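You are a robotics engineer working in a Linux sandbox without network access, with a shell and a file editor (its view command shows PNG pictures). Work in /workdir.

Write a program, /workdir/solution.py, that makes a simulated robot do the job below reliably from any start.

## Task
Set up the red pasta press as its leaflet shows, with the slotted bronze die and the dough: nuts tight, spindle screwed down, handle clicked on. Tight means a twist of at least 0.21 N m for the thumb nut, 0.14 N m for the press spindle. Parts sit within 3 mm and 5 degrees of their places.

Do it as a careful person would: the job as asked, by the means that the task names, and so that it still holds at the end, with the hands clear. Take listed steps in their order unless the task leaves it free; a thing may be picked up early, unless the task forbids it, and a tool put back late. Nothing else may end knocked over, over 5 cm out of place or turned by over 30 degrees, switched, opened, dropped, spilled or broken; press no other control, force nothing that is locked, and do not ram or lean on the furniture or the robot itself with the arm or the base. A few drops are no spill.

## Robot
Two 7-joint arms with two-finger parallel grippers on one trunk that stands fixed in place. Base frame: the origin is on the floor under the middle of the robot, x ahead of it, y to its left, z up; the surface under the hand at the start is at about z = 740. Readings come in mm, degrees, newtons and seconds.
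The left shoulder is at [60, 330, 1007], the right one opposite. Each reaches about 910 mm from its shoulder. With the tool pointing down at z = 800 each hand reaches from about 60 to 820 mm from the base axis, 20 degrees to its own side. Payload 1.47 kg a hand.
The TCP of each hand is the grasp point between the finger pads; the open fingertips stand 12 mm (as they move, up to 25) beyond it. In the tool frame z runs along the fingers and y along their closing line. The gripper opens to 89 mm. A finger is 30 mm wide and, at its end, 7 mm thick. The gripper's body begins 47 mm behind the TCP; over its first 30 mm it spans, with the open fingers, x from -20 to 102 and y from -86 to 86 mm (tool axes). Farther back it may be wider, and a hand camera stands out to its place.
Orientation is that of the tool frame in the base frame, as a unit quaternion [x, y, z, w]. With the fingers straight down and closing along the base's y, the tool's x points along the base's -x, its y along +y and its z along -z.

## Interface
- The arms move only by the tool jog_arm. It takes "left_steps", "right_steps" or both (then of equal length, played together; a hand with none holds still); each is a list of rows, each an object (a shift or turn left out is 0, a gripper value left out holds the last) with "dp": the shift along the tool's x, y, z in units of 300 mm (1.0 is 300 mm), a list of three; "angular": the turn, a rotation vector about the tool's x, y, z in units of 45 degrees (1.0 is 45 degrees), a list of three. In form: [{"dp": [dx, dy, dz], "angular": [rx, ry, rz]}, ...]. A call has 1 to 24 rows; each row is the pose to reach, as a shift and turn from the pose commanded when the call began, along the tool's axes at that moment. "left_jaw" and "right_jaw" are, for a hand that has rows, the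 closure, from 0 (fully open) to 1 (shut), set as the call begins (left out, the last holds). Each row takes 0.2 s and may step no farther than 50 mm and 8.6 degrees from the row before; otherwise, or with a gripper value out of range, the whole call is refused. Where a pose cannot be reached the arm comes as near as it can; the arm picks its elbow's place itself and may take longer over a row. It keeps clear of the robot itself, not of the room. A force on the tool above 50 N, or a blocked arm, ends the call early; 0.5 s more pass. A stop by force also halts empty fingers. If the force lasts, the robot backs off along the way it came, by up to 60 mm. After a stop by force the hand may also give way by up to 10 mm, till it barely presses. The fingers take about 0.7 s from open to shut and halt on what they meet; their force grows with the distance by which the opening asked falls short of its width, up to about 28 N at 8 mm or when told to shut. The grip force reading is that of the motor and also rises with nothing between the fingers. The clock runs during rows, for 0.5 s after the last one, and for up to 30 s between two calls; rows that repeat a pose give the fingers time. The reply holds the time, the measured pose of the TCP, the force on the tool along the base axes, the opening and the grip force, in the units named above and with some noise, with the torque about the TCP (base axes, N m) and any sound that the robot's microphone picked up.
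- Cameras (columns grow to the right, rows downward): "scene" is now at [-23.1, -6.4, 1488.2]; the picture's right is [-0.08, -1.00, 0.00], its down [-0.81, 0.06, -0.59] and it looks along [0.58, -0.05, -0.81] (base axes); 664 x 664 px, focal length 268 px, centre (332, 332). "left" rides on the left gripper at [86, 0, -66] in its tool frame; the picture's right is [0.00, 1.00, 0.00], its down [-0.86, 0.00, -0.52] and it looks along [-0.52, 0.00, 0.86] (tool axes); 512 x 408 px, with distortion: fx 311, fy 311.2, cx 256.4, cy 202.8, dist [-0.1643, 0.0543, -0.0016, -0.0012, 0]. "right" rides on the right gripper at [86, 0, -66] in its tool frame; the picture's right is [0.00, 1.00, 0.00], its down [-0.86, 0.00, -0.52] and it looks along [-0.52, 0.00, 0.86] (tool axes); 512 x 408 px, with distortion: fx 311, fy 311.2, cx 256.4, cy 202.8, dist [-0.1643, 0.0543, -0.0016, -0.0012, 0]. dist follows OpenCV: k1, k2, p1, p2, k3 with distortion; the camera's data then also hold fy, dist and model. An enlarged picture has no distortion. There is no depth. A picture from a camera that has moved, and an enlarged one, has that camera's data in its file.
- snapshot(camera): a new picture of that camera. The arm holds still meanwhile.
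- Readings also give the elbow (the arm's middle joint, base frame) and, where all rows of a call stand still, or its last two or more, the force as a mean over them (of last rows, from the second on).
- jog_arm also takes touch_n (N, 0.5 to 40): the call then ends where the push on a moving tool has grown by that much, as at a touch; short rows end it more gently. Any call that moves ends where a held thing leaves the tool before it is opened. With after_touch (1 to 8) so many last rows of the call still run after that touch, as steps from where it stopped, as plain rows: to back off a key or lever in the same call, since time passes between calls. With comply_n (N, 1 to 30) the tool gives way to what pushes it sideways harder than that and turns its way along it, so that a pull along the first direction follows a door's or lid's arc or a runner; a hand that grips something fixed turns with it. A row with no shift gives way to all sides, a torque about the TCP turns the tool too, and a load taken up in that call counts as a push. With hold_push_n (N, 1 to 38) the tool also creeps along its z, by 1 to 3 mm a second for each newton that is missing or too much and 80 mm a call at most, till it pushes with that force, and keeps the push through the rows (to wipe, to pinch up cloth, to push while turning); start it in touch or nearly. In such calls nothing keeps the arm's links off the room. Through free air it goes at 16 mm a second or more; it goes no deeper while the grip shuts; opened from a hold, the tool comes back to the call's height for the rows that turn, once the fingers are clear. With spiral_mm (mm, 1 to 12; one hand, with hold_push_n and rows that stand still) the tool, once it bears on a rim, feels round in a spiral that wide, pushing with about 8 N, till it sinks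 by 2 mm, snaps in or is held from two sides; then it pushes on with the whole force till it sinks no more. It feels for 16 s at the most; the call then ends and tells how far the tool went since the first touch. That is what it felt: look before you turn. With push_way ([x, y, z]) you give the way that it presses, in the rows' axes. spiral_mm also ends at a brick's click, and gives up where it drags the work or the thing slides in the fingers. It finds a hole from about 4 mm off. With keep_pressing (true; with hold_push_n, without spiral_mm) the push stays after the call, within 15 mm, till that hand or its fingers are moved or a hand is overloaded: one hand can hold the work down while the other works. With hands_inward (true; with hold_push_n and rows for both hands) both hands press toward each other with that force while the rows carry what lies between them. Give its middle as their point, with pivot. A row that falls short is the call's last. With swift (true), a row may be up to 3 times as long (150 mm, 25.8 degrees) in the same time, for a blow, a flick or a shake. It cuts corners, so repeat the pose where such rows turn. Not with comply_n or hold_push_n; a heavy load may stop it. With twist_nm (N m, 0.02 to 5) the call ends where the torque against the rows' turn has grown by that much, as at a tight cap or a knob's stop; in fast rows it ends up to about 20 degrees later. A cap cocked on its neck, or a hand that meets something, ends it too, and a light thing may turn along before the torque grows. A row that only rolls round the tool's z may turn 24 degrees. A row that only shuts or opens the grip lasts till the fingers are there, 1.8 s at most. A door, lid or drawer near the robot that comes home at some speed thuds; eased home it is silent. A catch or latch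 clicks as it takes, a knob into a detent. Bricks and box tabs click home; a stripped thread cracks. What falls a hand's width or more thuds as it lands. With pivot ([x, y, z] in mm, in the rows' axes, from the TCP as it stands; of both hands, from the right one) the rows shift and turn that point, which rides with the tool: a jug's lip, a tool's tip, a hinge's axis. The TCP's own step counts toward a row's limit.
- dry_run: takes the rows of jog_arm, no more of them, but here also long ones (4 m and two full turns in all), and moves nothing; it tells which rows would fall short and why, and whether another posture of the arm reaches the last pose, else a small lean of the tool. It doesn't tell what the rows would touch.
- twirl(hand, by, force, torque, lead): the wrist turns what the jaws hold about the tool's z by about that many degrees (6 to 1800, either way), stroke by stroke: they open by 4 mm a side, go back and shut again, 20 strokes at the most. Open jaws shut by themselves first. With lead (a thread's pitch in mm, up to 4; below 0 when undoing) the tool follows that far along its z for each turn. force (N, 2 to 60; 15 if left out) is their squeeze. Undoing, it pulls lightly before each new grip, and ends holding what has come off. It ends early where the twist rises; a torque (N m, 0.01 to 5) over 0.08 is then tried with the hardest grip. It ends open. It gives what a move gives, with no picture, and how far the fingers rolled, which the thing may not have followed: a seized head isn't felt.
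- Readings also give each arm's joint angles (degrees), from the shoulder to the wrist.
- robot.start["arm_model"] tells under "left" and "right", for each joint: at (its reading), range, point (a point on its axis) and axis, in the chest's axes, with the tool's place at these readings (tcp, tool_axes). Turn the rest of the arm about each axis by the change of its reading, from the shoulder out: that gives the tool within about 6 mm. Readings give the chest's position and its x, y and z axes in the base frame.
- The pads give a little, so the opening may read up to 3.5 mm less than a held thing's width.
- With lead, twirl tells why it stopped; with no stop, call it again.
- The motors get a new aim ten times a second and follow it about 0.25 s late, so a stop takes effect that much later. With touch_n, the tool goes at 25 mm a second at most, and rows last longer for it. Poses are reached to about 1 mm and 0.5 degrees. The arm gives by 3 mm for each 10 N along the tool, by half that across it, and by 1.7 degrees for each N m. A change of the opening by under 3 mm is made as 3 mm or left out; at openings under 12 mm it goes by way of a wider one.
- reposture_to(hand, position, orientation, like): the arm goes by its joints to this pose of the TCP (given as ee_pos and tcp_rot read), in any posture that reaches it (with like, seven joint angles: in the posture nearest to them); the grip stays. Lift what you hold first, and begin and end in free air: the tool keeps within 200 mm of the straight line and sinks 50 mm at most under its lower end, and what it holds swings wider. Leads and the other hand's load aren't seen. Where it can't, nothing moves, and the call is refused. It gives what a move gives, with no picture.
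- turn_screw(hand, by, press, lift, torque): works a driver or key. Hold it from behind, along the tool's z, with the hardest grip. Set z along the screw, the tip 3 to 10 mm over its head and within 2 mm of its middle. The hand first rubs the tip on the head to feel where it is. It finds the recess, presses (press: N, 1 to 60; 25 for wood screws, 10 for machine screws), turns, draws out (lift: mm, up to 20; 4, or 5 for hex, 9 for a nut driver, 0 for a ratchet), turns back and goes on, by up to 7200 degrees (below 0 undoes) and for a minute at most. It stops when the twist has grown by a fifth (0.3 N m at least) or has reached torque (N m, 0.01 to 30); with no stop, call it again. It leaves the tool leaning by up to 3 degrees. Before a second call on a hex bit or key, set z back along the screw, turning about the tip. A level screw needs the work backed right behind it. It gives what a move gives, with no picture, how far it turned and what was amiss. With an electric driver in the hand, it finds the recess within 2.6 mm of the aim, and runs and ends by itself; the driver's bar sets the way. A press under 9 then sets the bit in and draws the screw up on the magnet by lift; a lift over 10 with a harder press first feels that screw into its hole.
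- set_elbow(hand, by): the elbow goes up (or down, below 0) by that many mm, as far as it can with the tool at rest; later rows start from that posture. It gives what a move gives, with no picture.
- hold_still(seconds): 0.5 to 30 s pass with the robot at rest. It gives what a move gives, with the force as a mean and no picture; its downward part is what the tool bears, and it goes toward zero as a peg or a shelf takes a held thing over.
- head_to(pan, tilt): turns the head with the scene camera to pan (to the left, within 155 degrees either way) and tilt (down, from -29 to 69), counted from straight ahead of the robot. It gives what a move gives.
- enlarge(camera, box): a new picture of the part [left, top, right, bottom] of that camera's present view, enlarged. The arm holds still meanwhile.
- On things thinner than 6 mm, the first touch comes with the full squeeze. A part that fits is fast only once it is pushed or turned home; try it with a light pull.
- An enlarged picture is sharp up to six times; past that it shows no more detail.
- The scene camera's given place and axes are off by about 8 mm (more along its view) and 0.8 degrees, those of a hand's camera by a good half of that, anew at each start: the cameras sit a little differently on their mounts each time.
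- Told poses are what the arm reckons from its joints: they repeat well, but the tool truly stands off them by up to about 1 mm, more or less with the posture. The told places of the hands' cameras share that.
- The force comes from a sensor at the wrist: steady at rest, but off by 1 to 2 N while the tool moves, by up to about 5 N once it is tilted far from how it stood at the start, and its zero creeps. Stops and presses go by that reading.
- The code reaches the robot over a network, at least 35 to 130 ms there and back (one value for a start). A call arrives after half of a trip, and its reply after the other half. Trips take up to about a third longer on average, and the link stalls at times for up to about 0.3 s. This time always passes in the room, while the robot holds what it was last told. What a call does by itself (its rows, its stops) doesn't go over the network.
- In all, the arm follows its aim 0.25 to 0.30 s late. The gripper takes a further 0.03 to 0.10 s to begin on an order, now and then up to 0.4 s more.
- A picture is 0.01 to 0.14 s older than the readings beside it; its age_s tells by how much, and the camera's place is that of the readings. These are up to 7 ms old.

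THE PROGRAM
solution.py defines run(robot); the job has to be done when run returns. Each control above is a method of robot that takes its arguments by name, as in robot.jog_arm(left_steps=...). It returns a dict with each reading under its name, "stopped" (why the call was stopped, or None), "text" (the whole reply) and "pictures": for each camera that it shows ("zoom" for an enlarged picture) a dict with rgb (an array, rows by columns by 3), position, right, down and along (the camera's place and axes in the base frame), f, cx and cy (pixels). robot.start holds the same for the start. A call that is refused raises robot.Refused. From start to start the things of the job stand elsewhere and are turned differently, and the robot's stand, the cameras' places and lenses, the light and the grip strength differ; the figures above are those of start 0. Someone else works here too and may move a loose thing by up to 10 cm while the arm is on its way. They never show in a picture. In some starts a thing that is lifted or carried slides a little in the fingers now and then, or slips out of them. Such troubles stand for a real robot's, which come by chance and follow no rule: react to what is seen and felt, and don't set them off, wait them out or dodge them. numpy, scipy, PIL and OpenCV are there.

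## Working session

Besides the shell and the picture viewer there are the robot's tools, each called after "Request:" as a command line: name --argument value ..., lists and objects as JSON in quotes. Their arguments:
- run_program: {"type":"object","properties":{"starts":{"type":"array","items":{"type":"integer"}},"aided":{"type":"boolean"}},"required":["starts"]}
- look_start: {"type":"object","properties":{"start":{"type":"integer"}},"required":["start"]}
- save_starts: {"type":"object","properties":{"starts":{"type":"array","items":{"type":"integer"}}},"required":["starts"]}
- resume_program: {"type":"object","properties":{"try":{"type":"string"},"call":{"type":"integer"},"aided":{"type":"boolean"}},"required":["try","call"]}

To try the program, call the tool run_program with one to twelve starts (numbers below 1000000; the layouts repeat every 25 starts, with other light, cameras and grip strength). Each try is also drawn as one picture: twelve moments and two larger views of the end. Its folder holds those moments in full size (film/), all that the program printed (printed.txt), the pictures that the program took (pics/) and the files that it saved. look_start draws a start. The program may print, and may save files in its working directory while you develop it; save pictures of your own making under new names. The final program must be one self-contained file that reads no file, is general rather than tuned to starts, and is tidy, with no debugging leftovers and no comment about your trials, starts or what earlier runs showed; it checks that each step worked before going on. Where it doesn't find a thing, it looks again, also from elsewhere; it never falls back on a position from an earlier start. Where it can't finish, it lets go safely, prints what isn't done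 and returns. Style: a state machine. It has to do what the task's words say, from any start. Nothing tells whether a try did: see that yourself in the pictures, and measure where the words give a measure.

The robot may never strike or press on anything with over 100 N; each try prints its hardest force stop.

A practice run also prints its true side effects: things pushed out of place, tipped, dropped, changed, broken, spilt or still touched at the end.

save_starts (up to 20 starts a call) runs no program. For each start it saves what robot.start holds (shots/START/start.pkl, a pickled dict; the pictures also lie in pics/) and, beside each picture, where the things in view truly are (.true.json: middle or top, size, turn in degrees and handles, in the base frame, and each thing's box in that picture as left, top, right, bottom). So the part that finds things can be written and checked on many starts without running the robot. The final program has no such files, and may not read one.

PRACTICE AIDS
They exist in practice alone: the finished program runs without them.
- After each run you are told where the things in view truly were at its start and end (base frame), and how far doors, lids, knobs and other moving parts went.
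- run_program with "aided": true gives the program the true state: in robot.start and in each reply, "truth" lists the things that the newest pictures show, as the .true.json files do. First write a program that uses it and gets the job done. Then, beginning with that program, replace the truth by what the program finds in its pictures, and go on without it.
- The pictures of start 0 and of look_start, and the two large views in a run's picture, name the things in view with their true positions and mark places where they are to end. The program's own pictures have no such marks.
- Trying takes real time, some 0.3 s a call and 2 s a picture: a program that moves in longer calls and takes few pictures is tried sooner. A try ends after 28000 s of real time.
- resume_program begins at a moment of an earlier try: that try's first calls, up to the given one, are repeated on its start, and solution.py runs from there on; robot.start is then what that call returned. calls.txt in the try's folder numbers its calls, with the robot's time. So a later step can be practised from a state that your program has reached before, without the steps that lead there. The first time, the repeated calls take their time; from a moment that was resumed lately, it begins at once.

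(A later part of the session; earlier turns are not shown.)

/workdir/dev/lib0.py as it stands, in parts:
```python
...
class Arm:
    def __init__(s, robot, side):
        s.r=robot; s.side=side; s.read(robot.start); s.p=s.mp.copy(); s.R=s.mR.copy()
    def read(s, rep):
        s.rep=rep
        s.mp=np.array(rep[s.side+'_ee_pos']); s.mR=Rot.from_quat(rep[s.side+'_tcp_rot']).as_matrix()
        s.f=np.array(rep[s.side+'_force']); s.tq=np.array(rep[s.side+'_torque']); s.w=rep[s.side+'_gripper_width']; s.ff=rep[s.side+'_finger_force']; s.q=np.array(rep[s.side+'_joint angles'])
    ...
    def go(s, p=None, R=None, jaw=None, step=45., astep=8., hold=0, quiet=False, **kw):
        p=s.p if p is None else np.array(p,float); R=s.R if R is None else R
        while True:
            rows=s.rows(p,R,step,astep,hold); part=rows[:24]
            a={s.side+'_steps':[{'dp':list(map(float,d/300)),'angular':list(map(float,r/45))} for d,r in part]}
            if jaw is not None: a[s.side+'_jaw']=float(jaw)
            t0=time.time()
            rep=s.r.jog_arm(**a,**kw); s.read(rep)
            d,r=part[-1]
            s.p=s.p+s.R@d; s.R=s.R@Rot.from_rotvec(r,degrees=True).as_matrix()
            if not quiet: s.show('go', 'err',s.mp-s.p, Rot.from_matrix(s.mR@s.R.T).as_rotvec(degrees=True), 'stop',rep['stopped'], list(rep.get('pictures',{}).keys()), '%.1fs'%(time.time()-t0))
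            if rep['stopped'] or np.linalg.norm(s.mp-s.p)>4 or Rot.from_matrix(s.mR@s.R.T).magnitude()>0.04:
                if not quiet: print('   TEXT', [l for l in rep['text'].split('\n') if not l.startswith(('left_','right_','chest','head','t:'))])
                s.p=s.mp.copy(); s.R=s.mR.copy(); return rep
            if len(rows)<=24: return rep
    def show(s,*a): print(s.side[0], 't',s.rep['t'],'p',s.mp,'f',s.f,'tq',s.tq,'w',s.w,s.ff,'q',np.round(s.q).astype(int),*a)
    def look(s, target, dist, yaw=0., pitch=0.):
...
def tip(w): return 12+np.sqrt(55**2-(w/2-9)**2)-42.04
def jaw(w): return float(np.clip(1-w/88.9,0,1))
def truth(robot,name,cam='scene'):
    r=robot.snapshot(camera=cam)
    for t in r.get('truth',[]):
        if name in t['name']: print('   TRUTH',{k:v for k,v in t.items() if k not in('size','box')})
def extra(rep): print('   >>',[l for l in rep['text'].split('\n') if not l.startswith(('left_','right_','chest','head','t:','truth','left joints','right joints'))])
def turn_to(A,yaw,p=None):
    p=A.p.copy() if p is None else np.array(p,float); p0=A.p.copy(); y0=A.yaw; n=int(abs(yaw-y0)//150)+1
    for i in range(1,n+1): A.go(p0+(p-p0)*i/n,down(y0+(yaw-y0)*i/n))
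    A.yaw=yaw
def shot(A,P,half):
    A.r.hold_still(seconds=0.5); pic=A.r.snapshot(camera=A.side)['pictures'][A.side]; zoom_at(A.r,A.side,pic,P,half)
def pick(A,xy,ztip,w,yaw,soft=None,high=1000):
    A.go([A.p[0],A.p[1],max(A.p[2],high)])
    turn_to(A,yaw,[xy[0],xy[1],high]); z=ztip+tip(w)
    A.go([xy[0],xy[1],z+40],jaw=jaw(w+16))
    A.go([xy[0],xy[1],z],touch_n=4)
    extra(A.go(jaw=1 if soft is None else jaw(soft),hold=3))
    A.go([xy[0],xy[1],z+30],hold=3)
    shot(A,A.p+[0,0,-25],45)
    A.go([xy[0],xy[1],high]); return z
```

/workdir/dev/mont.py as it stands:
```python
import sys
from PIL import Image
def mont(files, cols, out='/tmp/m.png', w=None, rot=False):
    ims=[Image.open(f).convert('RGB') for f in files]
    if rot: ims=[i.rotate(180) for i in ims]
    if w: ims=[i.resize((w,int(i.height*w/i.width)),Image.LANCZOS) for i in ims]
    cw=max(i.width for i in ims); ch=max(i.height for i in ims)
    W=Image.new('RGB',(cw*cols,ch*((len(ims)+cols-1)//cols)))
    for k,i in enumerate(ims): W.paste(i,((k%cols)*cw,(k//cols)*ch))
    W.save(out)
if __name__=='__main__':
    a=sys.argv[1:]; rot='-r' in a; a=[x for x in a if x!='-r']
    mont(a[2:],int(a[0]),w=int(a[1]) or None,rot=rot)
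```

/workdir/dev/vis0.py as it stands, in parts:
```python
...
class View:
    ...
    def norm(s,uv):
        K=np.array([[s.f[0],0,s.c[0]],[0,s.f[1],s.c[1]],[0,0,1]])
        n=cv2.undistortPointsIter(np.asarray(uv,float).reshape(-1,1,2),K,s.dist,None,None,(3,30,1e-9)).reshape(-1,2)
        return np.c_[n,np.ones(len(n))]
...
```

Request:
run_program --starts '[0]' --aided true

```text
start 0: the program ran to its end; ended at 87 s after 50 calls; force stops 0; side effects: none; picture: runs/006_start0/film.png
truly, at the start (base frame, mm): slotted bronze die middle [590.0, 172.0, 749.0], turned 7.0 degrees; press barrel middle [673.0, 192.0, 777.0], turned -169.0 degrees; pasta dough middle [717.0, 64.0, 765.0], turned -72.0 degrees; press piston middle [477.0, 146.0, 754.0], turned 152.0 degrees; press bridge middle [377.0, -6.0, 747.0], turned 24.0 degrees; thumb nut middle [566.0, -137.0, 773.0], turned 100.0 degrees; thumb nut middle [577.0, -196.0, 773.0], turned 100.0 degrees; press spindle middle [476.0, -170.0, 752.0], turned -179.0 degrees; press handle middle [709.0, -141.0, 781.0], turned -80.0 degrees; four-hole die middle [495.0, 230.0, 749.0], turned -90.0 degrees; smoked duck chunk middle [499.0, 324.0, 762.0], turned 87.0 degrees; smoked duck chunk middle [573.0, 324.0, 762.0], turned 77.0 degrees; press parts block middle [640.0, -154.0, 758.0], turned -80.0 degrees
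truly, at the end (base frame, mm): slotted bronze die middle [640.0, 41.0, 823.0], turned 16.0 degrees; press barrel middle [641.0, 42.0, 859.0], turned -167.0 degrees; pasta dough middle [717.0, 64.0, 765.0], turned -72.0 degrees; press piston middle [477.0, 146.0, 754.0], turned 152.0 degrees; press bridge middle [377.0, -6.0, 747.0], turned 24.0 degrees; thumb nut middle [566.0, -137.0, 773.0], turned 100.0 degrees; thumb nut middle [577.0, -196.0, 773.0], turned 100.0 degrees; press spindle middle [476.0, -170.0, 752.0], turned -179.0 degrees; press handle middle [709.0, -141.0, 781.0], turned -80.0 degrees; pasta press leaflet middle [865.0, 44.0, 873.0], turned -89.0 degrees; press parts block middle [640.0, -154.0, 758.0], turned -80.0 degrees; four-hole die middle [495.0, 230.0, 749.0], turned -90.0 degrees; halved shallot middle [647.0, 324.0, 760.0], turned 90.0 degrees; smoked duck chunk middle [573.0, 324.0, 762.0], turned 77.0 degrees; halved shallot middle [721.0, 324.0, 760.0], turned -170.0 degrees; smoked duck chunk middle [499.0, 324.0, 762.0], turned 87.0 degrees
q [-0.03 -0.01  0.01] w 48.6 28.0 q [  23   33  -16   67    9   81 -117] go err [ 0.9 -0.1  0.5] [-0.1  -0.31 -0.23] stop None [] 1.8s
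l t 59.4 p [ 639.7   40.5 1030.4] f [ 0.   0.6 -2.7] tq [-0.07  0.    0.  ] w 48.6 28.2 q [  32   40  -11   50    7   90 -102] go err [0.  0.1 0.4] [-0.1  -0.31 -0.08] stop None [] 1.6s
l t 60.8 p [640.2  39.1 915.6] f [-0.1  0.4 -2.9] tq [-0.05 -0.01  0.01] w 48.6 27.9 q [  35   39  -13   71    8   70 -103] go err [ 0.5  -1.3   0.02] [-0.1  -0.31 -0.23] stop None [] 1.7s
l t 64.6 p [640.1  39.5 896.2] f [ 0.1 -0.1 -2.6] tq [0.01 0.01 0.01] w 48.6 27.8 q [  35   40  -12   73    8   68 -103] go err [ 0.4  -0.9  11.62] [-0.1  -0.31 -0.23] stop stopped in row 10 (left hand): the force on the tool changed by as much as was asked; the commanded pose now lies on the row's line, as far along as the tool got [] 3.7s
   TEXT ["left joints allow a turn about the tool's z of: [80.0, -300.0]", "stopped in row 10 (left hand): the force on the tool changed by as much as was asked; the commanded pose now lies on the row's line, as far along as the tool got"]
   >> ["stopped in row 10 (left hand): the force on the tool changed by as much as was asked; the commanded pose now lies on the row's line, as far along as the tool got"]
l t 66.0 p [640.3  39.6 896.6] f [ 0.1  0.  -2.6] tq [0.   0.01 0.  ] w 48.6 27.9 q [  35   40  -12   73    8   68 -103] go err [0.2 0.1 0.4] [0. 0. 0.] stop None [] 1.6s
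   TRUTH {'name': 'press barrel', 'centre': [640.0, 39.0, 861.0], 'yaw': -169.0, 'tilt': 0, 'foot_top_z': [823.0, 898.0]}
l t 83.3 p [641.   41.9 894. ] f [ 0.  -1.   5.1] tq [ 0.03  0.15 -0.01] w 48.6 27.9 q [  33   39  -10   74    8   67 -102] go err [ 0.9  2.4 -2.2] [-0.31  0.1   0.92] stop None [] 27.4s
   >> ['the left tool went since the first touch: [0.2, 2.4, -1.6]']
   TRUTH {'name': 'press barrel', 'centre': [641.0, 42.0, 860.0], 'yaw': -167.0, 'tilt': 0, 'foot_top_z': [822.0, 897.0]}
l t 85.2 p [640.7  42.  893.9] f [-0.2  0.1  0.2] tq [-0.01 -0.03  0.  ] w 59.7 0.0 q [  33   40  -10   74    7   67 -102] go err [-0.3  0.1 -0.1] [-0.11  0.2   0.92] stop None [] 1.8s
l t 86.5 p [638.7  41.3 995.2] f [0.1 0.1 0.2] tq [-0.02  0.01  0.01] w 59.7 0.1 q [  32   38  -10   59    6   83 -101] go err [-1.   0.9 -4.8] [-0.11  0.2   1.02] stop None [] 1.2s
   TEXT ["left joints allow a turn about the tool's z of: [80.0, -290.0]"]
   TRUTH {'name': 'press barrel', 'centre': [641.0, 42.0, 859.0], 'yaw': -167.0, 'tilt': 0, 'foot_top_z': [822.0, 897.0]}
```

```bash
cd /workdir; cat > dev/last.sh <<'EOF'
#!/bin/bash
ls -d /workdir/runs/* | tail -1
EOF
chmod +x dev/last.sh; d=$(dev/last.sh); sed -E 's/ q \[[^]]*\]//; s/ stop None \[\].*//' $d/printed.txt | cut -c1-260; python3 dev/mont.py -r 3 0 $d/pics/*zoom.png
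```

```text
r t 1.8 p [ 329.8 -330.7 1099.6] f [0.1 0.2 0.1] tq [-0.02  0.01  0.  ] w 88.9 0.1 go err [-0.2 -0.7 -0.4] [0.11 0.   0.  ]
l t 2.6 p [ 371.8  123.  1096.2] f [-0.2  0.   0.1] tq [ 0.01 -0.03  0.  ] w 88.9 0.1 go err [ 0.  -0.1  0.1] [0. 0. 0.]
l t 4.8 p [ 590.6  171.9 1000.2] f [-0.1 -0.2  0.6] tq [ 0.03 -0.02  0.01] w 88.9 0.2 go err [ 0.6 -0.1  0.2] [ 0.05 -0.1   0.03]
l t 6.4 p [590.4 172.  810.5] f [ 0.  -0.2  0.7] tq [ 0.03 -0.01  0.  ] w 66.1 0.0 go err [ 0.4   0.   -0.08] [0.   0.   0.03]
l t 8.6 p [589.7 172.3 770.4] f [-0.5 -0.1  0.4] tq [ 0.03 -0.06 -0.01] w 66.1 0.1 go err [-0.3   0.3  -0.18] [0.   0.   0.03]
l t 10.4 p [589.6 172.1 770.7] f [ 0.4 -0.2  0.2] tq [ 0.05 -0.05 -0.02] w 48.6 27.7 go err [-0.4   0.1   0.12] [0.   0.   0.03]
   >> []
l t 11.8 p [589.5 172.4 800.9] f [-0.5 -0.2 -2. ] tq [ 0.03 -0.07  0.  ] w 48.6 28.1 go err [-0.5   0.4   0.32] [0.   0.   0.03]
l t 14.6 p [590.  172.4 999.3] f [ 0.  -0.1 -2.7] tq [0.01 0.   0.  ] w 48.6 27.3 go err [ 0.   0.4 -0.7] [0.15 0.21 0.03]
l t 16.0 p [ 640.2   40.2 1000. ] f [-0.2  0.  -2.2] tq [ 0.01 -0.05  0.  ] w 48.6 27.6 go err [ 0.5 -0.2  0. ] [ 0.05 -0.1   0.13]
l t 17.6 p [639.7  40.6 863.9] f [-0.1  0.1 -2.3] tq [ 0.   -0.01  0.  ] w 48.6 27.7 go err [ 0.    0.2  -0.68] [0.   0.   0.03]
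l t 21.4 p [639.5  40.4 844.5] f [-0.1  0.1 -1.8] tq [-0.01 -0.02  0.01] w 48.6 27.7 go err [-0.2   0.    3.92] [0.   0.   0.03] stop stopped in row 9 (left hand): the force on the tool changed by as much as was asked; the commanded pose now lies on the row's 
   TEXT ["left joints allow a turn about the tool's z of: [80.0, -300.0]", "stopped in row 9 (left hand): the force on the tool changed by as much as was asked; the commanded pose now lies on the row's line, as far along as the tool got"]
   >> ["stopped in row 9 (left hand): the force on the tool changed by as much as was asked; the commanded pose now lies on the row's line, as far along as the tool got"]
l t 22.8 p [639.7  40.3 844.6] f [-0.2  0.  -2.3] tq [ 0.   -0.03  0.01] w 48.6 27.4 go err [ 0.2 -0.1  0.1] [0. 0. 0.]
   TRUTH {'name': 'slotted bronze die', 'centre': [640.0, 40.0, 823.0], 'yaw': 7.0, 'tilt': 0, 'foot_top_z': [814.0, 832.0]}
l t 41.3 p [641.   41.6 844. ] f [-1.1 -0.2  6.3] tq [-0.2  -0.1   0.06] w 48.3 27.5 go err [ 1.5  1.2 -0.5] [-0.62  0.19 -0.87]
   >> ['the left tool went since the first touch: [0.3, 1.7, -0.5]']
   TRUTH {'name': 'slotted bronze die', 'centre': [640.0, 41.0, 823.0], 'yaw': 7.0, 'tilt': 0, 'foot_top_z': [814.0, 832.0]}
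l t 43.2 p [640.8  41.7 844. ] f [-0.1  0.3  0.2] tq [-0.05 -0.02  0.01] w 60.0 0.0 go err [-0.2  0.1  0. ] [-0.62  0.19 -0.87]
l t 44.6 p [639.3  42.6 993.1] f [-0.2  0.  -0.7] tq [ 0.   -0.03  0.01] w 60.0 0.2 go err [-0.4  2.2 -6.9] [-0.01  0.77 -0.77]
   TEXT ["left joints allow a turn about the tool's z of: [80.0, -290.0]"]
   TRUTH {'name': 'slotted bronze die', 'centre': [640.0, 41.0, 823.0], 'yaw': 7.0, 'tilt': 0, 'foot_top_z': [814.0, 832.0]}
l t 45.5 p [ 639.    42.5 1000.4] f [-0.2  0.2  0.3] tq [-0.03 -0.03  0.01] w 60.0 0.0 go err [-0.3 -0.1  0.4] [-0.05 -0.15  0.  ]
l t 46.9 p [ 673.8  190.5 1000.7] f [0.1 0.2 0.3] tq [-0.05  0.01  0.01] w 60.0 0.1 go err [ 0.8 -1.5  0.7] [-0.3  -0.41 -0.49]
l t 49.1 p [674.7 190.8 854. ] f [-0.2 -0.1  0.3] tq [ 0.01 -0.03  0.01] w 66.1 0.1 go err [ 1.7  -1.2   1.42] [-0.2  -0.36 -0.23]
l t 51.3 p [674.9 190.5 813.7] f [0.2 0.2 0.5] tq [-0.03  0.03  0.01] w 66.1 0.0 go err [ 1.9  -1.5   1.12] [-0.15 -0.21 -0.23]
l t 53.9 p [674.8 191.  813.9] f [-1.5  0.1  2.1] tq [ 0.03 -0.04  0.01] w 48.6 27.7 go err [ 1.8  -1.    1.32] [-0.1  -0.31 -0.23]
   >> []
l t 55.3 p [674.1 190.8 842.9] f [-0.1 -0.1 -2.6] tq [ 0.   -0.01  0.01] w 48.6 28.3 go err [ 1.1  -1.2   0.32] [-0.1  -0.31 -0.23]
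l t 58.0 p [ 673.9  191.9 1000.5] f [ 0.   0.1 -2. ] tq [-0.03 -0.01  0.01] w 48.6 28.0 go err [ 0.9 -0.1  0.5] [-0.1  -0.31 -0.23]
l t 59.4 p [ 639.7   40.5 1030.4] f [ 0.   0.6 -2.7] tq [-0.07  0.    0.  ] w 48.6 28.2 go err [0.  0.1 0.4] [-0.1  -0.31 -0.08]
l t 60.8 p [640.2  39.1 915.6] f [-0.1  0.4 -2.9] tq [-0.05 -0.01  0.01] w 48.6 27.9 go err [ 0.5  -1.3   0.02] [-0.1  -0.31 -0.23]
l t 64.6 p [640.1  39.5 896.2] f [ 0.1 -0.1 -2.6] tq [0.01 0.01 0.01] w 48.6 27.8 go err [ 0.4  -0.9  11.62] [-0.1  -0.31 -0.23] stop stopped in row 10 (left hand): the force on the tool changed by as much as was asked; the commanded pose now lies on the row's
   TEXT ["left joints allow a turn about the tool's z of: [80.0, -300.0]", "stopped in row 10 (left hand): the force on the tool changed by as much as was asked; the commanded pose now lies on the row's line, as far along as the tool got"]
   >> ["stopped in row 10 (left hand): the force on the tool changed by as much as was asked; the commanded pose now lies on the row's line, as far along as the tool got"]
l t 66.0 p [640.3  39.6 896.6] f [ 0.1  0.  -2.6] tq [0.   0.01 0.  ] w 48.6 27.9 go err [0.2 0.1 0.4] [0. 0. 0.]
   TRUTH {'name': 'press barrel', 'centre': [640.0, 39.0, 861.0], 'yaw': -169.0, 'tilt': 0, 'foot_top_z': [823.0, 898.0]}
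l t 83.3 p [641.   41.9 894. ] f [ 0.  -1.   5.1] tq [ 0.03  0.15 -0.01] w 48.6 27.9 go err [ 0.9  2.4 -2.2] [-0.31  0.1   0.92]
   >> ['the left tool went since the first touch: [0.2, 2.4, -1.6]']
   TRUTH {'name': 'press barrel', 'centre': [641.0, 42.0, 860.0], 'yaw': -167.0, 'tilt': 0, 'foot_top_z': [822.0, 897.0]}
l t 85.2 p [640.7  42.  893.9] f [-0.2  0.1  0.2] tq [-0.01 -0.03  0.  ] w 59.7 0.0 go err [-0.3  0.1 -0.1] [-0.11  0.2   0.92]
l t 86.5 p [638.7  41.3 995.2] f [0.1 0.1 0.2] tq [-0.02  0.01  0.01] w 59.7 0.1 go err [-1.   0.9 -4.8] [-0.11  0.2   1.02]
   TEXT ["left joints allow a turn about the tool's z of: [80.0, -290.0]"]
   TRUTH {'name': 'press barrel', 'centre': [641.0, 42.0, 859.0], 'yaw': -167.0, 'tilt': 0, 'foot_top_z': [822.0, 897.0]}
```

View /tmp/m.png

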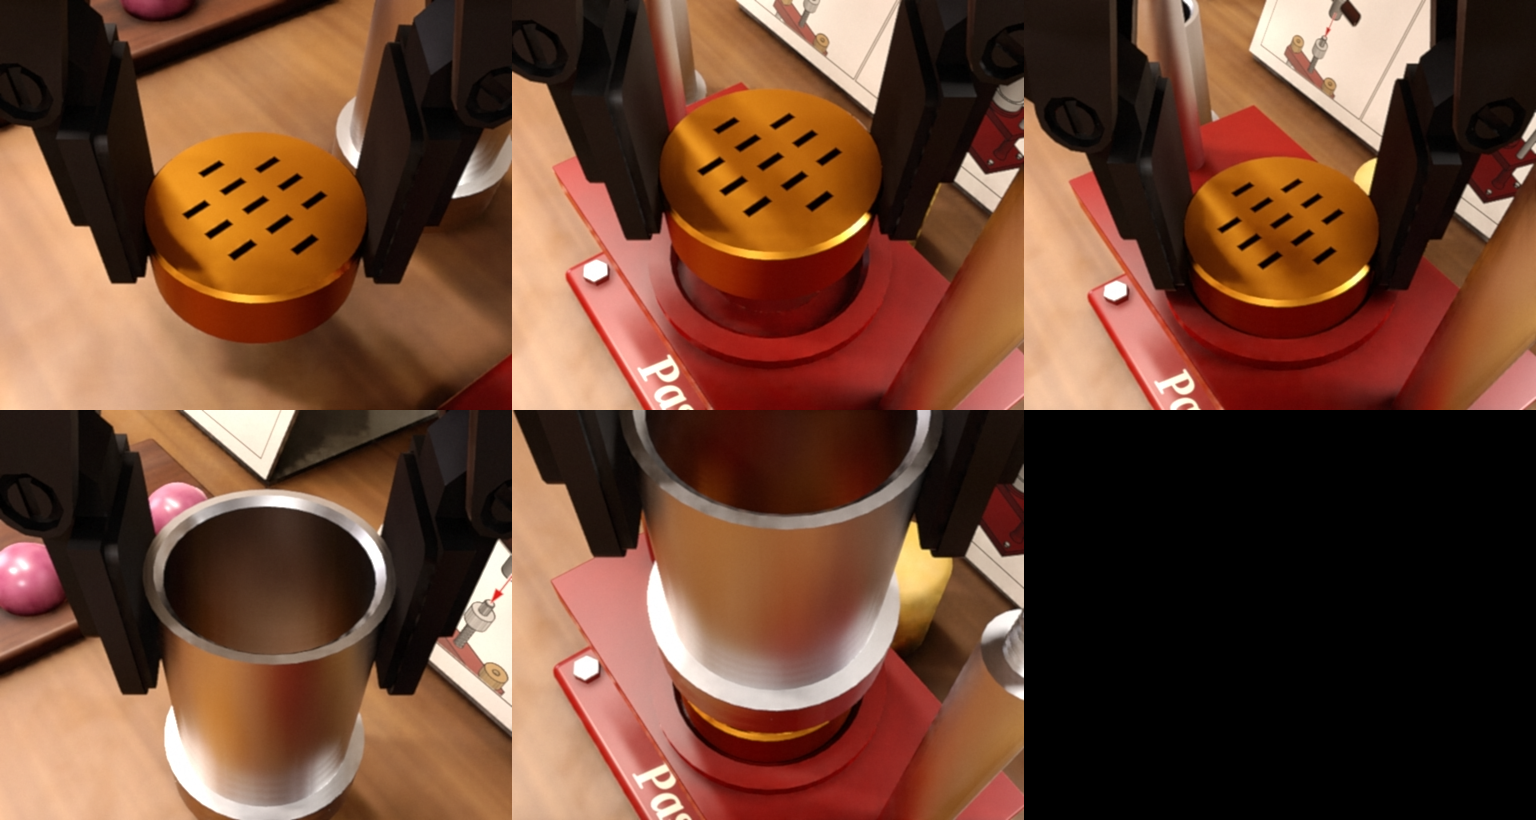

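```bash
cd /workdir; python3 - <<'EOF'
s=open('dev/lib0.py').read()
s=s.replace("def show(s,*a): print(s.side[0], 't',s.rep['t'],'p',s.mp,'f',s.f,'tq',s.tq,'w',s.w,s.ff,'q',np.round(s.q).astype(int),*a)","def show(s,*a): print(s.side[0],s.rep['t'],s.mp,'f',s.f,'tz',s.tq[2],'w',s.w,s.ff,*a)")
s=s.replace("if not quiet: s.show('go', 'err',s.mp-s.p, Rot.from_matrix(s.mR@s.R.T).as_rotvec(degrees=True), 'stop',rep['stopped'], list(rep.get('pictures',{}).keys()), '%.1fs'%(time.time()-t0))","if not quiet: s.show('err',np.round(s.mp-s.p,1), (rep['stopped'] or '')[:70])")
s=s.replace("np.linalg.norm(s.mp-s.p)>4 or","'short' in rep['text'] or np.linalg.norm(s.mp-s.p)>12 or")
s=s.replace("                if not quiet: print('   TEXT', [l for l in rep['text'].split('\\n') if not l.startswith(('left_','right_','chest','head','t:'))])\n","                if not rep['stopped']: extra(rep)\n")
s=s.replace("def extra(rep): print('   >>',[l for l in rep['text'].split('\\n') if not l.startswith(('left_','right_','chest','head','t:','truth','left joints','right joints'))])","def extra(rep):\n    l=[l for l in rep['text'].split('\\n') if not l.startswith(('left_','right_','chest','head','t:','truth','left joints','right joints')) and 'as much as was asked' not in l]\n    if l: print('   >>',l)")
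s=s.replace("s.read(robot.start); s.p=s.mp.copy(); s.R=s.mR.copy()","s.read(robot.start); s.sync()\n    def sync(s):\n        s.p=s.mp.copy(); s.R=s.mR.copy(); y=np.degrees(np.arctan2(-s.R[0,1],s.R[1,1])); g=1 if s.side=='left' else -1; s.yaw=g*((g*y+40)%360-40)")
s=s.replace("A.go([xy[0],xy[1],z+40],jaw=jaw(w+16))","A.go([xy[0],xy[1],z+40],jaw=jaw(w+16),hold=2,quiet=True)")
open('dev/lib0.py','w').write(s)
EOF
cat dev/lib0.py - > solution.py <<'EOF'
def run(robot):
    L=Arm(robot,'left'); R=Arm(robot,'right')
    C=[640.2,41]
    L.go([640,41,1000]); turn_to(L,150,[717,64,960])
    z=776+tip(39); L.go([717,64,z+60],jaw=jaw(54),hold=2); L.go([717,64,z],touch_n=4)
    for w in (42,37.5):
        L.go(jaw=jaw(w),hold=4)
    L.go([717,64,z+20],hold=3); shot(L,L.p+[0,0,-30],45); truth(robot,'dough','left')
    L.go([717,64,950]); L.go([680,64,1010]); turn_to(L,125,C+[1010]); L.go(C+[975],hold=2); shot(L,C+[915],50); truth(robot,'dough','left')
    extra(L.go(C+[899+tip(39)],touch_n=3,step=4)); L.go(hold=3); truth(robot,'dough','left')
    L.go(jaw=jaw(50),hold=3);  truth(robot,'dough','left')
    L.go(C+[1000]); shot(L,C+[890],40)
    z=pick(L,[477,146],756,20,55)
    turn_to(L,55,C+[1000]); L.go(C+[z+157+10],hold=2); shot(L,C+[900],40)
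    extra(L.go(C+[z+138],touch_n=3,step=3)); L.go(hold=3); truth(robot,'piston','left')
    L.go(jaw=jaw(32),hold=3);  truth(robot,'piston','left'); truth(robot,'dough','left')
    L.go(C+[1000]); shot(L,C+[890],40)
    z=pick(L,[377,-6],743,28,24)
    turn_to(L,90,C+[1020]); L.go(C+[z+201+8],hold=2); shot(L,C+[940],80); truth(robot,'bridge','left')
    extra(L.go(C+[z+170],touch_n=5,step=3)); L.go(hold=3); truth(robot,'bridge','left'); shot(L,C+[940],80)
EOF
```

```text
(no output)
```

Request:
resume_program --try "006_start0" --call 50 --aided true

```text
start 0: the program ran to its end; ended at 166 s after 75 calls; force stops 0; side effects: pp bridge is still touched; picture: runs/007_start0/film.png
truly, at the start (base frame, mm): slotted bronze die middle [590.0, 172.0, 749.0], turned 7.0 degrees; press barrel middle [673.0, 192.0, 777.0], turned -169.0 degrees; pasta dough middle [717.0, 64.0, 765.0], turned -72.0 degrees; press piston middle [477.0, 146.0, 754.0], turned 152.0 degrees; press bridge middle [377.0, -6.0, 747.0], turned 24.0 degrees; thumb nut middle [566.0, -137.0, 773.0], turned 100.0 degrees; thumb nut middle [577.0, -196.0, 773.0], turned 100.0 degrees; press spindle middle [476.0, -170.0, 752.0], turned -179.0 degrees; press handle middle [709.0, -141.0, 781.0], turned -80.0 degrees; four-hole die middle [495.0, 230.0, 749.0], turned -90.0 degrees; smoked duck chunk middle [499.0, 324.0, 762.0], turned 87.0 degrees; smoked duck chunk middle [573.0, 324.0, 762.0], turned 77.0 degrees; press parts block middle [640.0, -154.0, 758.0], turned -80.0 degrees
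truly, at the end (base frame, mm): slotted bronze die middle [640.0, 41.0, 823.0], turned 15.0 degrees; press barrel middle [639.0, 42.0, 859.0], turned -169.0 degrees; pasta dough middle [717.0, 64.0, 765.0], turned -72.0 degrees; press bridge middle [641.0, 41.0, 922.0], turned 90.0 degrees; thumb nut middle [566.0, -137.0, 773.0], turned 100.0 degrees; thumb nut middle [577.0, -196.0, 773.0], turned 100.0 degrees; press spindle middle [476.0, -170.0, 752.0], turned -179.0 degrees; press handle middle [709.0, -141.0, 781.0], turned -80.0 degrees; pasta press leaflet middle [865.0, 44.0, 873.0], turned -89.0 degrees; press parts block middle [640.0, -154.0, 758.0], turned -80.0 degrees; four-hole die middle [495.0, 230.0, 749.0], turned -90.0 degrees; halved shallot middle [647.0, 324.0, 760.0], turned 90.0 degrees; smoked duck chunk middle [573.0, 324.0, 762.0], turned 77.0 degrees; halved shallot middle [721.0, 324.0, 760.0], turned -170.0 degrees; smoked duck chunk middle [499.0, 324.0, 762.0], turned 87.0 degrees; narrow walnut board middle [610.0, 350.0, 745.0], turned -90.0 degrees
146.7 779.7] f [0.  0.  0.2] tz 0.0 w 35.7 0.1 err [ 0.7  0.7 -1.3] 
l 123.4 [477.7 146.8 780.5] f [ 0.3 -0.6  1.7] tz -0.01 w 19.8 27.6 err [ 0.7  0.8 -0.5] 
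l 124.8 [477.2 147.  810. ] f [-0.2 -0.1 -0.6] tz -0.01 w 19.8 28.3 err [ 0.2  1.  -1. ] 
l 127.7 [476.8 147.  999.6] f [ 0.   0.1 -0.8] tz 0.0 w 19.8 27.9 err [-0.2  1.  -0.4] 
l 130.0 [ 639.8   41.5 1000.4] f [ 0.  -0.4 -0.3] tz 0.0 w 19.8 28.1 err [-0.4  0.5  0.4] 
l 131.4 [640.2  41.6 947.7] f [-0.1 -0.2 -0.4] tz -0.01 w 19.8 28.1 err [ 0.   0.6 -0.3] 
l 135.6 [640.2  41.6 920.9] f [-1.   0.   0.5] tz 0.0 w 19.8 28.2 err [0.  0.6 1.9] stopped in row 10 (left hand): the force on the tool changed by as muc
l 137.8 [640.4  41.6 920.8] f [-0.7 -0.1  1.4] tz 0.01 w 19.8 28.0 err [ 0.2  0.  -0.1] 
   TRUTH {'name': 'press piston', 'centre': [640.0, 41.0, 894.0], 'yaw': 152.0, 'tilt': 0, 'foot_top_z': [880.0, 909.0]}
l 139.4 [640.6  41.5 921.5] f [ 0.1 -0.2  3.3] tz 0.01 w 31.5 0.4 err [ 0.4 -0.1  0.6] 
   TRUTH {'name': 'press piston', 'centre': [639.0, 42.0, 846.0], 'yaw': 145.0, 'tilt': 0, 'foot_top_z': [832.0, 860.0]}
   TRUTH {'name': 'pasta dough', 'centre': [717.0, 64.0, 765.0], 'yaw': -72.0, 'tilt': 0, 'foot_top_z': [740.0, 790.0]}
l 140.6 [640.6  40.7 998.5] f [ 0.2 -0.6 -0.1] tz 0.0 w 31.5 0.0 err [ 0.4 -0.3 -1.5] 
l 142.7 [640.7  40.6 999.3] f [ 0.1 -0.2 -0.1] tz -0.01 w 31.5 0.1 err [ 0.5 -0.4 -0.7] 
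l 144.5 [376.8  -5.4 998.4] f [ 0.  -0.1  0. ] tz 0.0 w 31.5 0.0 err [-0.2  0.6 -1.6] 
l 148.7 [377.   -6.5 767.3] f [ 0.  -0.2  0.2] tz 0.01 w 43.7 0.1 err [ 0.  -0.5 -0.4] 
l 150.3 [376.8  -6.3 767.1] f [ 0.  -0.3  0.3] tz 0.01 w 28.1 27.9 err [-0.2 -0.3 -0.6] 
l 151.7 [376.9  -6.9 797. ] f [ 0.2 -0.2 -1.2] tz 0.01 w 28.1 27.6 err [-0.1 -0.9 -0.7] 
l 154.5 [377.1  -5.9 999.6] f [ 0.2 -0.3 -0.9] tz 0.0 w 28.1 27.4 err [ 0.1  0.1 -0.4] 
l 156.9 [ 640.2   40.2 1019.9] f [-0.1 -0.5 -0.9] tz -0.01 w 28.1 27.5 err [ 0.  -0.8 -0.1] 
l 158.1 [640.3  40.6 975.9] f [-0.2  0.  -1.3] tz 0.0 w 28.1 27.5 err [ 0.1 -0.4 -0.8] 
   TRUTH {'name': 'press bridge', 'centre': [640.0, 41.0, 956.0], 'yaw': 90.0, 'tilt': 0, 'foot_top_z': [949.0, 963.0]}
l 162.8 [640.9  40.7 941.6] f [ 0.4 -0.5  0. ] tz -0.01 w 28.1 27.9 err [ 0.7 -0.3  3.9] stopped in row 13 (left hand): the force on the tool changed by as muc
l 164.2 [640.8  40.7 941.6] f [-0.3  0.1  0.5] tz -0.01 w 28.1 28.4 err [-0.1  0.   0. ] 
   TRUTH {'name': 'press bridge', 'centre': [641.0, 41.0, 922.0], 'yaw': 90.0, 'tilt': 0, 'foot_top_z': [915.0, 929.0]}
```

```bash
cd /workdir; d=$(dev/last.sh); head -32 $d/printed.txt | cut -c1-200; python3 dev/mont.py -r 3 400 $d/pics/*zoom.png; tail -1 $d/calls.txt
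```

```text
l 87.4 [640.1  41.1 999. ] f [ 0.3  0.1 -0.1] tz 0.0 w 59.7 0.0 err [ 0.1  0.1 -1. ] 
l 90.0 [696.4  59.2 968.6] f [-0.5  0.  -0.2] tz 0.01 w 59.7 0.0 err [-20.6  -4.8   8.6] 
   >> ['left hand out of reach, approached as far as the arm can: row 10 (row 10: the arm is stretched; short by 9.0 mm and 7.0 degrees)']
l 91.6 [716.8  63.8 860.6] f [-0.1 -0.1  0.1] tz 0.0 w 53.6 0.0 err [-0.2 -0.2  0.7] 
l 93.1 [716.8  62.9 848.6] f [ 1.3 -1.4  1.5] tz 0.17 w 53.6 0.0 err [-0.2 -1.1 48.7] stopped in row 1 (left hand): the force on the tool changed by as much
l 94.9 [717.5  63.3 848.2] f [-0.1 -0.1  0. ] tz 0.0 w 41.4 0.1 err [ 0.7  0.4 -0.4] 
l 96.7 [717.5  63.3 848.2] f [-0.3 -0.1  0. ] tz 0.0 w 37.6 0.1 err [ 0.7  0.4 -0.4] 
l 98.1 [717.3  64.9 819.7] f [ 0.9 -0.2  0.5] tz 0.06 w 37.6 0.1 err [ 0.3  0.9 -0.2] 
   TRUTH {'name': 'pasta dough', 'centre': [717.0, 64.0, 765.0], 'yaw': -72.0, 'tilt': 0, 'foot_top_z': [740.0, 790.0]}
l 100.8 [716.1  65.3 917.4] f [0.1 0.  0.2] tz 0.0 w 37.6 0.1 err [ -0.9   1.3 -32.6] 
   >> ['left hand out of reach, approached as far as the arm can: row 3 (row 3: the arm is stretched; short by 33.0 mm and 0.0 degrees)']
l 102.4 [ 680.3   64.2 1008.8] f [0.  0.2 0.2] tz 0.01 w 37.6 0.0 err [ 0.3  0.2 -1.2] 
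l 103.4 [ 639.8   41.8 1008.6] f [0.1 0.1 0.1] tz 0.01 w 37.6 0.1 err [-0.4  0.8 -1.4] 
l 104.6 [640.2  41.8 973.8] f [0.2 0.1 0.2] tz 0.0 w 37.6 0.1 err [ 0.   0.8 -1.2] 
   TRUTH {'name': 'pasta dough', 'centre': [717.0, 64.0, 765.0], 'yaw': -72.0, 'tilt': 0, 'foot_top_z': [740.0, 790.0]}
l 109.2 [640.3  41.3 921.9] f [-0.2 -0.2  0.5] tz 0.01 w 37.6 0.1 err [ 0.1  0.3 -1. ] 
l 110.7 [640.4  41.3 921.9] f [-0.1 -0.2  0.3] tz 0.01 w 37.6 0.1 err [ 0.2  0.3 -1. ] 
   TRUTH {'name': 'pasta dough', 'centre': [717.0, 64.0, 765.0], 'yaw': -72.0, 'tilt': 0, 'foot_top_z': [740.0, 790.0]}
l 112.3 [640.4  41.3 921.9] f [-0.2 -0.1  0.4] tz 0.0 w 49.8 0.1 err [ 0.2  0.3 -1. ] 
   TRUTH {'name': 'pasta dough', 'centre': [717.0, 64.0, 765.0], 'yaw': -72.0, 'tilt': 0, 'foot_top_z': [740.0, 790.0]}
l 113.4 [640.1  41.6 998.3] f [ 0.3 -0.1 -0.2] tz 0.0 w 49.8 0.0 err [-0.1  0.6 -1.7] 
l 115.4 [640.6  41.3 999. ] f [0.2 0.  0.1] tz 0.0 w 49.8 0.1 err [ 0.4  0.3 -1. ] 
l 117.8 [476.9 147.3 998.5] f [ 0.   0.2 -0.1] tz 0.0 w 49.8 0.0 err [-0.1  1.3 -1.5] 
l 121.8 [477.7 146.7 779.7] f [0.  0.  0.2] tz 0.0 w 35.7 0.1 err [ 0.7  0.7 -1.3] 
l 123.4 [477.7 146.8 780.5] f [ 0.3 -0.6  1.7] tz -0.01 w 19.8 27.6 err [ 0.7  0.8 -0.5] 
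l 124.8 [477.2 147.  810. ] f [-0.2 -0.1 -0.6] tz -0.01 w 19.8 28.3 err [ 0.2  1.  -1. ] 
l 127.7 [476.8 147.  999.6] f [ 0.   0.1 -0.8] tz 0.0 w 19.8 27.9 err [-0.2  1.  -0.4] 
l 130.0 [ 639.8   41.5 1000.4] f [ 0.  -0.4 -0.3] tz 0.0 w 19.8 28.1 err [-0.4  0.5  0.4] 
l 131.4 [640.2  41.6 947.7] f [-0.1 -0.2 -0.4] tz -0.01 w 19.8 28.1 err [ 0.   0.6 -0.3] 
l 135.6 [640.2  41.6 920.9] f [-1.   0.   0.5] tz 0.0 w 19.8 28.2 err [0.  0.6 1.9] stopped in row 10 (left hand): the force on the tool changed by as muc
l 137.8 [640.4  41.6 920.8] f [-0.7 -0.1  1.4] tz 0.01 w 19.8 28.0 err [ 0.2  0.  -0.1] 
   TRUTH {'name': 'press piston', 'centre': [640.0, 41.0, 894.0], 'yaw': 152.0, 'tilt': 0, 'foot_top_z': [880.0, 909.0]}
125 165.5 s enlarge
```

View /tmp/m.png

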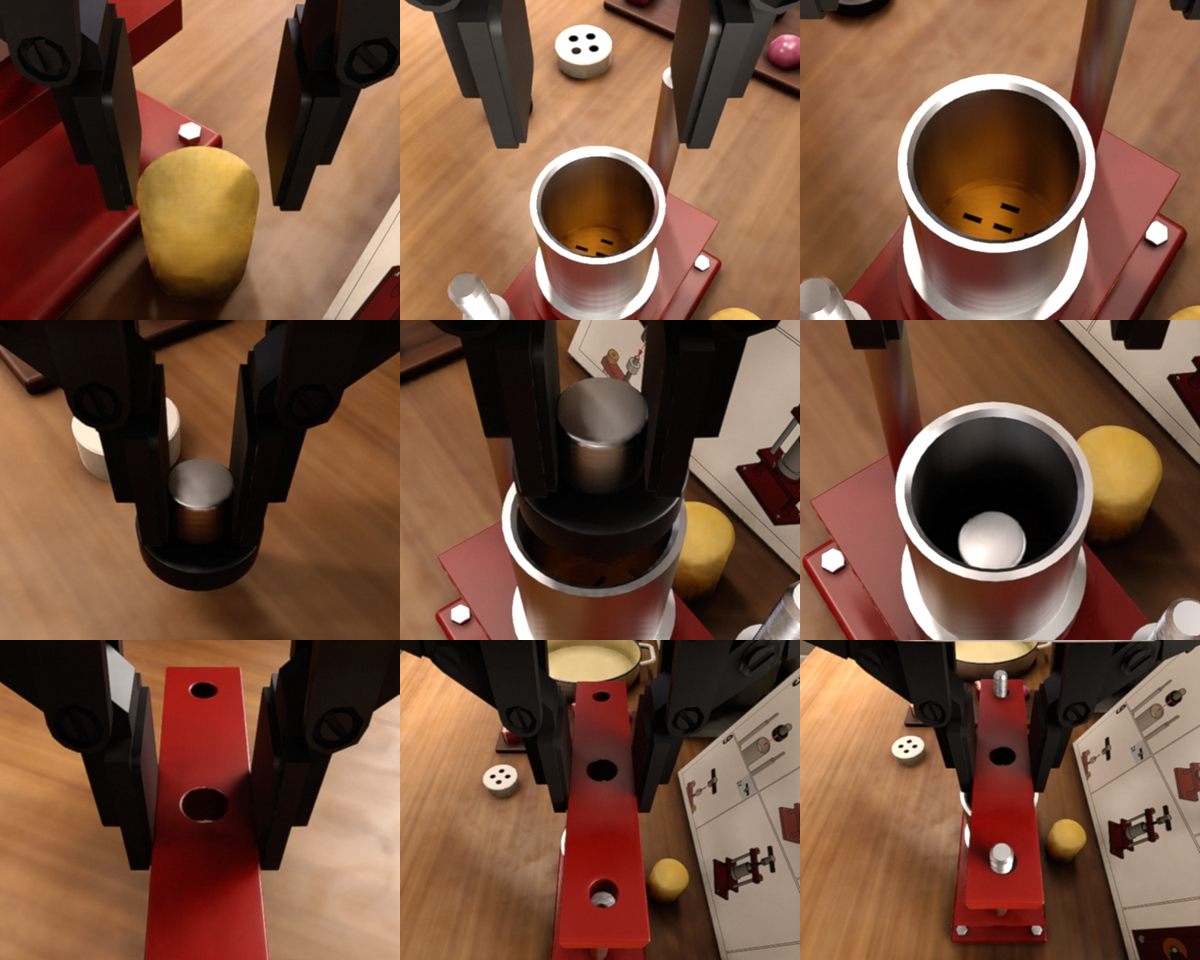

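```bash
cd /workdir; cat dev/lib0.py - > solution.py <<'EOF'
def run(robot):
    L=Arm(robot,'left'); R=Arm(robot,'right')
    C=[640.2,41]
    L.go([640,41,1000],quiet=True); turn_to(L,150,[680,64,990]); L.go([700,64,960],quiet=True); L.go([717,64,900],quiet=True)
    z=776+tip(39); L.go([717,64,z+60],jaw=jaw(54),hold=2); L.go([717,64,z],touch_n=4)
    for w in (42,37.5):
        L.go(jaw=jaw(w),hold=4)
    L.go([717,64,z+20],hold=3); shot(L,L.p+[0,0,-30],45); truth(robot,'dough','left')
    L.go([717,64,900]); L.go([700,64,975]);L.go([690,64,1000]); turn_to(L,125,C+[1010]); L.go(C+[975],hold=2); shot(L,C+[915],50); truth(robot,'dough','left')
    extra(L.go(C+[899+tip(39)],touch_n=3,step=4)); L.go(hold=3); truth(robot,'dough','left')
    L.go(jaw=jaw(50),hold=3);  truth(robot,'dough','left')
    L.go(C+[1000],quiet=True); shot(L,C+[890],40)
    z=pick(L,[477,146],758,20,55)
    turn_to(L,55,C+[1000]); L.go(C+[z+157+10],hold=2)
    extra(L.go(C+[z+138],touch_n=3,step=3)); L.go(hold=3); truth(robot,'piston','left')
    L.go(jaw=jaw(28),hold=3);  truth(robot,'piston','left'); truth(robot,'dough','left')
    L.go(C+[1000]); shot(L,C+[890],40)
    z=pick(L,[377,-6],743,28,24)
    turn_to(L,90,C+[1020]); L.go(C+[z+201+8],hold=2)
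    extra(L.go(C+[z+170],touch_n=5,step=3)); truth(robot,'bridge','left')
    L.go(jaw=jaw(40),hold=3); L.go(C+[1010],hold=2); shot(L,C+[930],80)
    L.go([566,-100,1000]); L.go([566,-137,900]); z=pick(L,[566,-137],769,28,90,high=900)
    L.go([566,-100,1000]); L.go([640,96,1000]); L.go([640,96,z+175+6],hold=2); shot(L,[640,96,945],25)
    extra(L.go([640,96,z+165],touch_n=4,step=2)); L.go(hold=3); truth(robot,'thumb','left'); shot(L,[640,96,945],25)
    print('CALL MARK')
EOF
```

```text
(no output)
```

Request:
resume_program --try "006_start0" --call 50 --aided true

```text
start 0: the program ran to its end; ended at 199 s after 96 calls; force stops 0; side effects: pp nut0 is still touched; picture: runs/008_start0/film.png
truly, at the start (base frame, mm): slotted bronze die middle [590.0, 172.0, 749.0], turned 7.0 degrees; press barrel middle [673.0, 192.0, 777.0], turned -169.0 degrees; pasta dough middle [717.0, 64.0, 765.0], turned -72.0 degrees; press piston middle [477.0, 146.0, 754.0], turned 152.0 degrees; press bridge middle [377.0, -6.0, 747.0], turned 24.0 degrees; thumb nut middle [566.0, -137.0, 773.0], turned 100.0 degrees; thumb nut middle [577.0, -196.0, 773.0], turned 100.0 degrees; press spindle middle [476.0, -170.0, 752.0], turned -179.0 degrees; press handle middle [709.0, -141.0, 781.0], turned -80.0 degrees; four-hole die middle [495.0, 230.0, 749.0], turned -90.0 degrees; smoked duck chunk middle [499.0, 324.0, 762.0], turned 87.0 degrees; smoked duck chunk middle [573.0, 324.0, 762.0], turned 77.0 degrees; press parts block middle [640.0, -154.0, 758.0], turned -80.0 degrees
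truly, at the end (base frame, mm): slotted bronze die middle [640.0, 41.0, 823.0], turned 16.0 degrees; press barrel middle [640.0, 42.0, 859.0], turned -167.0 degrees; pasta dough middle [718.0, 64.0, 765.0], turned -71.0 degrees; press piston middle [640.0, 42.0, 846.0], turned 154.0 degrees; press bridge middle [641.0, 41.0, 922.0], turned 90.0 degrees; thumb nut middle [640.0, 95.0, 944.0], turned 102.0 degrees; thumb nut middle [577.0, -196.0, 773.0], turned 100.0 degrees; press spindle middle [476.0, -170.0, 752.0], turned -179.0 degrees; press handle middle [709.0, -141.0, 781.0], turned -80.0 degrees; pasta press leaflet middle [865.0, 44.0, 873.0], turned -89.0 degrees; four-hole die middle [495.0, 230.0, 749.0], turned -90.0 degrees; halved shallot middle [647.0, 324.0, 760.0], turned 90.0 degrees; smoked duck chunk middle [573.0, 324.0, 762.0], turned 77.0 degrees; halved shallot middle [721.0, 324.0, 760.0], turned -170.0 degrees; press parts block middle [640.0, -154.0, 758.0], turned -80.0 degrees; smoked duck chunk middle [499.0, 324.0, 762.0], turned 87.0 degrees
] tz 0.0 w 28.9 0.1 err [0.8 0.3 0.4] 
l 154.1 [377.2  -6.5 768.3] f [ 0.2 -0.2  0.4] tz 0.0 w 43.7 0.1 err [ 0.2 -0.5  0.6] 
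l 155.7 [377.2  -6.4 768.4] f [-0.6  0.7  2.5] tz -0.05 w 28.1 28.1 err [ 0.2 -0.4  0.7] 
l 157.1 [377.4  -6.5 798.4] f [ 0.1  0.  -1.3] tz 0.0 w 28.1 27.8 err [ 0.4 -0.5  0.7] 
l 160.7 [ 377.5   -6.4 1000.8] f [ 0.2  0.  -1.5] tz 0.0 w 28.1 27.9 err [ 0.5 -0.4  0.8] 
l 163.1 [ 640.5   40.6 1020.6] f [ 0.  -0.2 -0.9] tz 0.0 w 28.1 27.8 err [ 0.3 -0.4  0.6] 
l 164.3 [639.7  41.  976.6] f [ 0.  -0.1 -1. ] tz 0.0 w 28.1 27.5 err [-0.5  0.  -0.1] 
l 167.7 [640.4  41.1 943.1] f [-0.3  0.   0.6] tz 0.0 w 28.1 28.0 err [0.2 0.1 5.4] stopped in row 13 (left hand): the force on the tool changed by as muc
   TRUTH {'name': 'press bridge', 'centre': [640.0, 41.0, 922.0], 'yaw': 90.0, 'tilt': 0, 'foot_top_z': [915.0, 929.0]}
l 169.6 [640.4  41.2 943.1] f [-0.1 -0.3  0.4] tz 0.01 w 39.5 0.1 err [0.  0.1 0. ] 
l 171.0 [ 640.5   40.8 1010.1] f [ 0.  -0.2  0.1] tz 0.0 w 39.5 0.2 err [ 0.3 -0.2  0.1] 
l 173.6 [ 565.5  -99.6 1000. ] f [0.6 0.  0.1] tz 0.01 w 39.5 0.1 err [-0.5  0.4  0. ] 
l 175.6 [ 566.6 -136.3  901.6] f [ 0.  -0.1  0.5] tz 0.0 w 39.5 0.1 err [0.6 0.7 1.6] 
l 177.2 [ 565.1 -136.2  900.2] f [-0.1  0.2 -0.1] tz 0.0 w 39.5 0.1 err [-0.9  0.8  0.2] 
l 178.0 [ 565.1 -137.   900.7] f [0.2 0.  0.2] tz 0.0 w 39.5 0.0 err [-0.9  0.   0.7] 
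l 181.6 [ 565.  -136.3  793.8] f [ 0.1 -0.2  0.3] tz 0.0 w 43.7 0.1 err [-1.   0.7  0.1] 
l 183.2 [ 565.  -136.3  794. ] f [ 0.2 -0.2  0.1] tz 0.0 w 27.7 27.5 err [-1.   0.7  0.3] 
l 184.6 [ 565.4 -136.6  824.6] f [ 0.1  0.1 -0.4] tz 0.0 w 27.7 27.7 err [-0.6  0.4  0.9] 
l 186.8 [ 565.2 -136.9  900.5] f [-0.1  0.2 -0.8] tz 0.01 w 27.7 28.0 err [-0.8  0.1  0.5] 
l 188.8 [ 565.7  -99.6 1000.2] f [ 0.2 -0.2 -0.3] tz 0.0 w 27.7 27.8 err [-0.3  0.4  0.2] 
l 191.2 [ 639.3   95.1 1000.9] f [ 0.  -0.2 -0.3] tz 0.0 w 27.7 28.2 err [-0.7 -0.9  0.9] 
l 193.2 [639.6  96.3 975.2] f [ 0.   0.  -0.1] tz 0.0 w 27.7 27.9 err [-0.4  0.3  0.5] 
l 196.7 [639.7  96.1 964.9] f [ 0.4 -0.3  0.8] tz 0.0 w 27.4 28.0 err [-0.3  0.1  6.2] stopped in row 8 (left hand): the force on the tool changed by as much
l 198.1 [639.7  96.1 964.9] f [ 0.3 -0.1  0.2] tz -0.01 w 27.4 27.6 err [0. 0. 0.] 
   TRUTH {'name': 'thumb nut', 'centre': [640.0, 95.0, 944.0], 'yaw': 102.0, 'tilt': 0, 'foot_top_z': [936.0, 951.0]}
   TRUTH {'name': 'thumb nut', 'centre': [577.0, -196.0, 773.0], 'yaw': 100.0, 'tilt': 0, 'foot_top_z': [766.0, 781.0]}
CALL MARK
```

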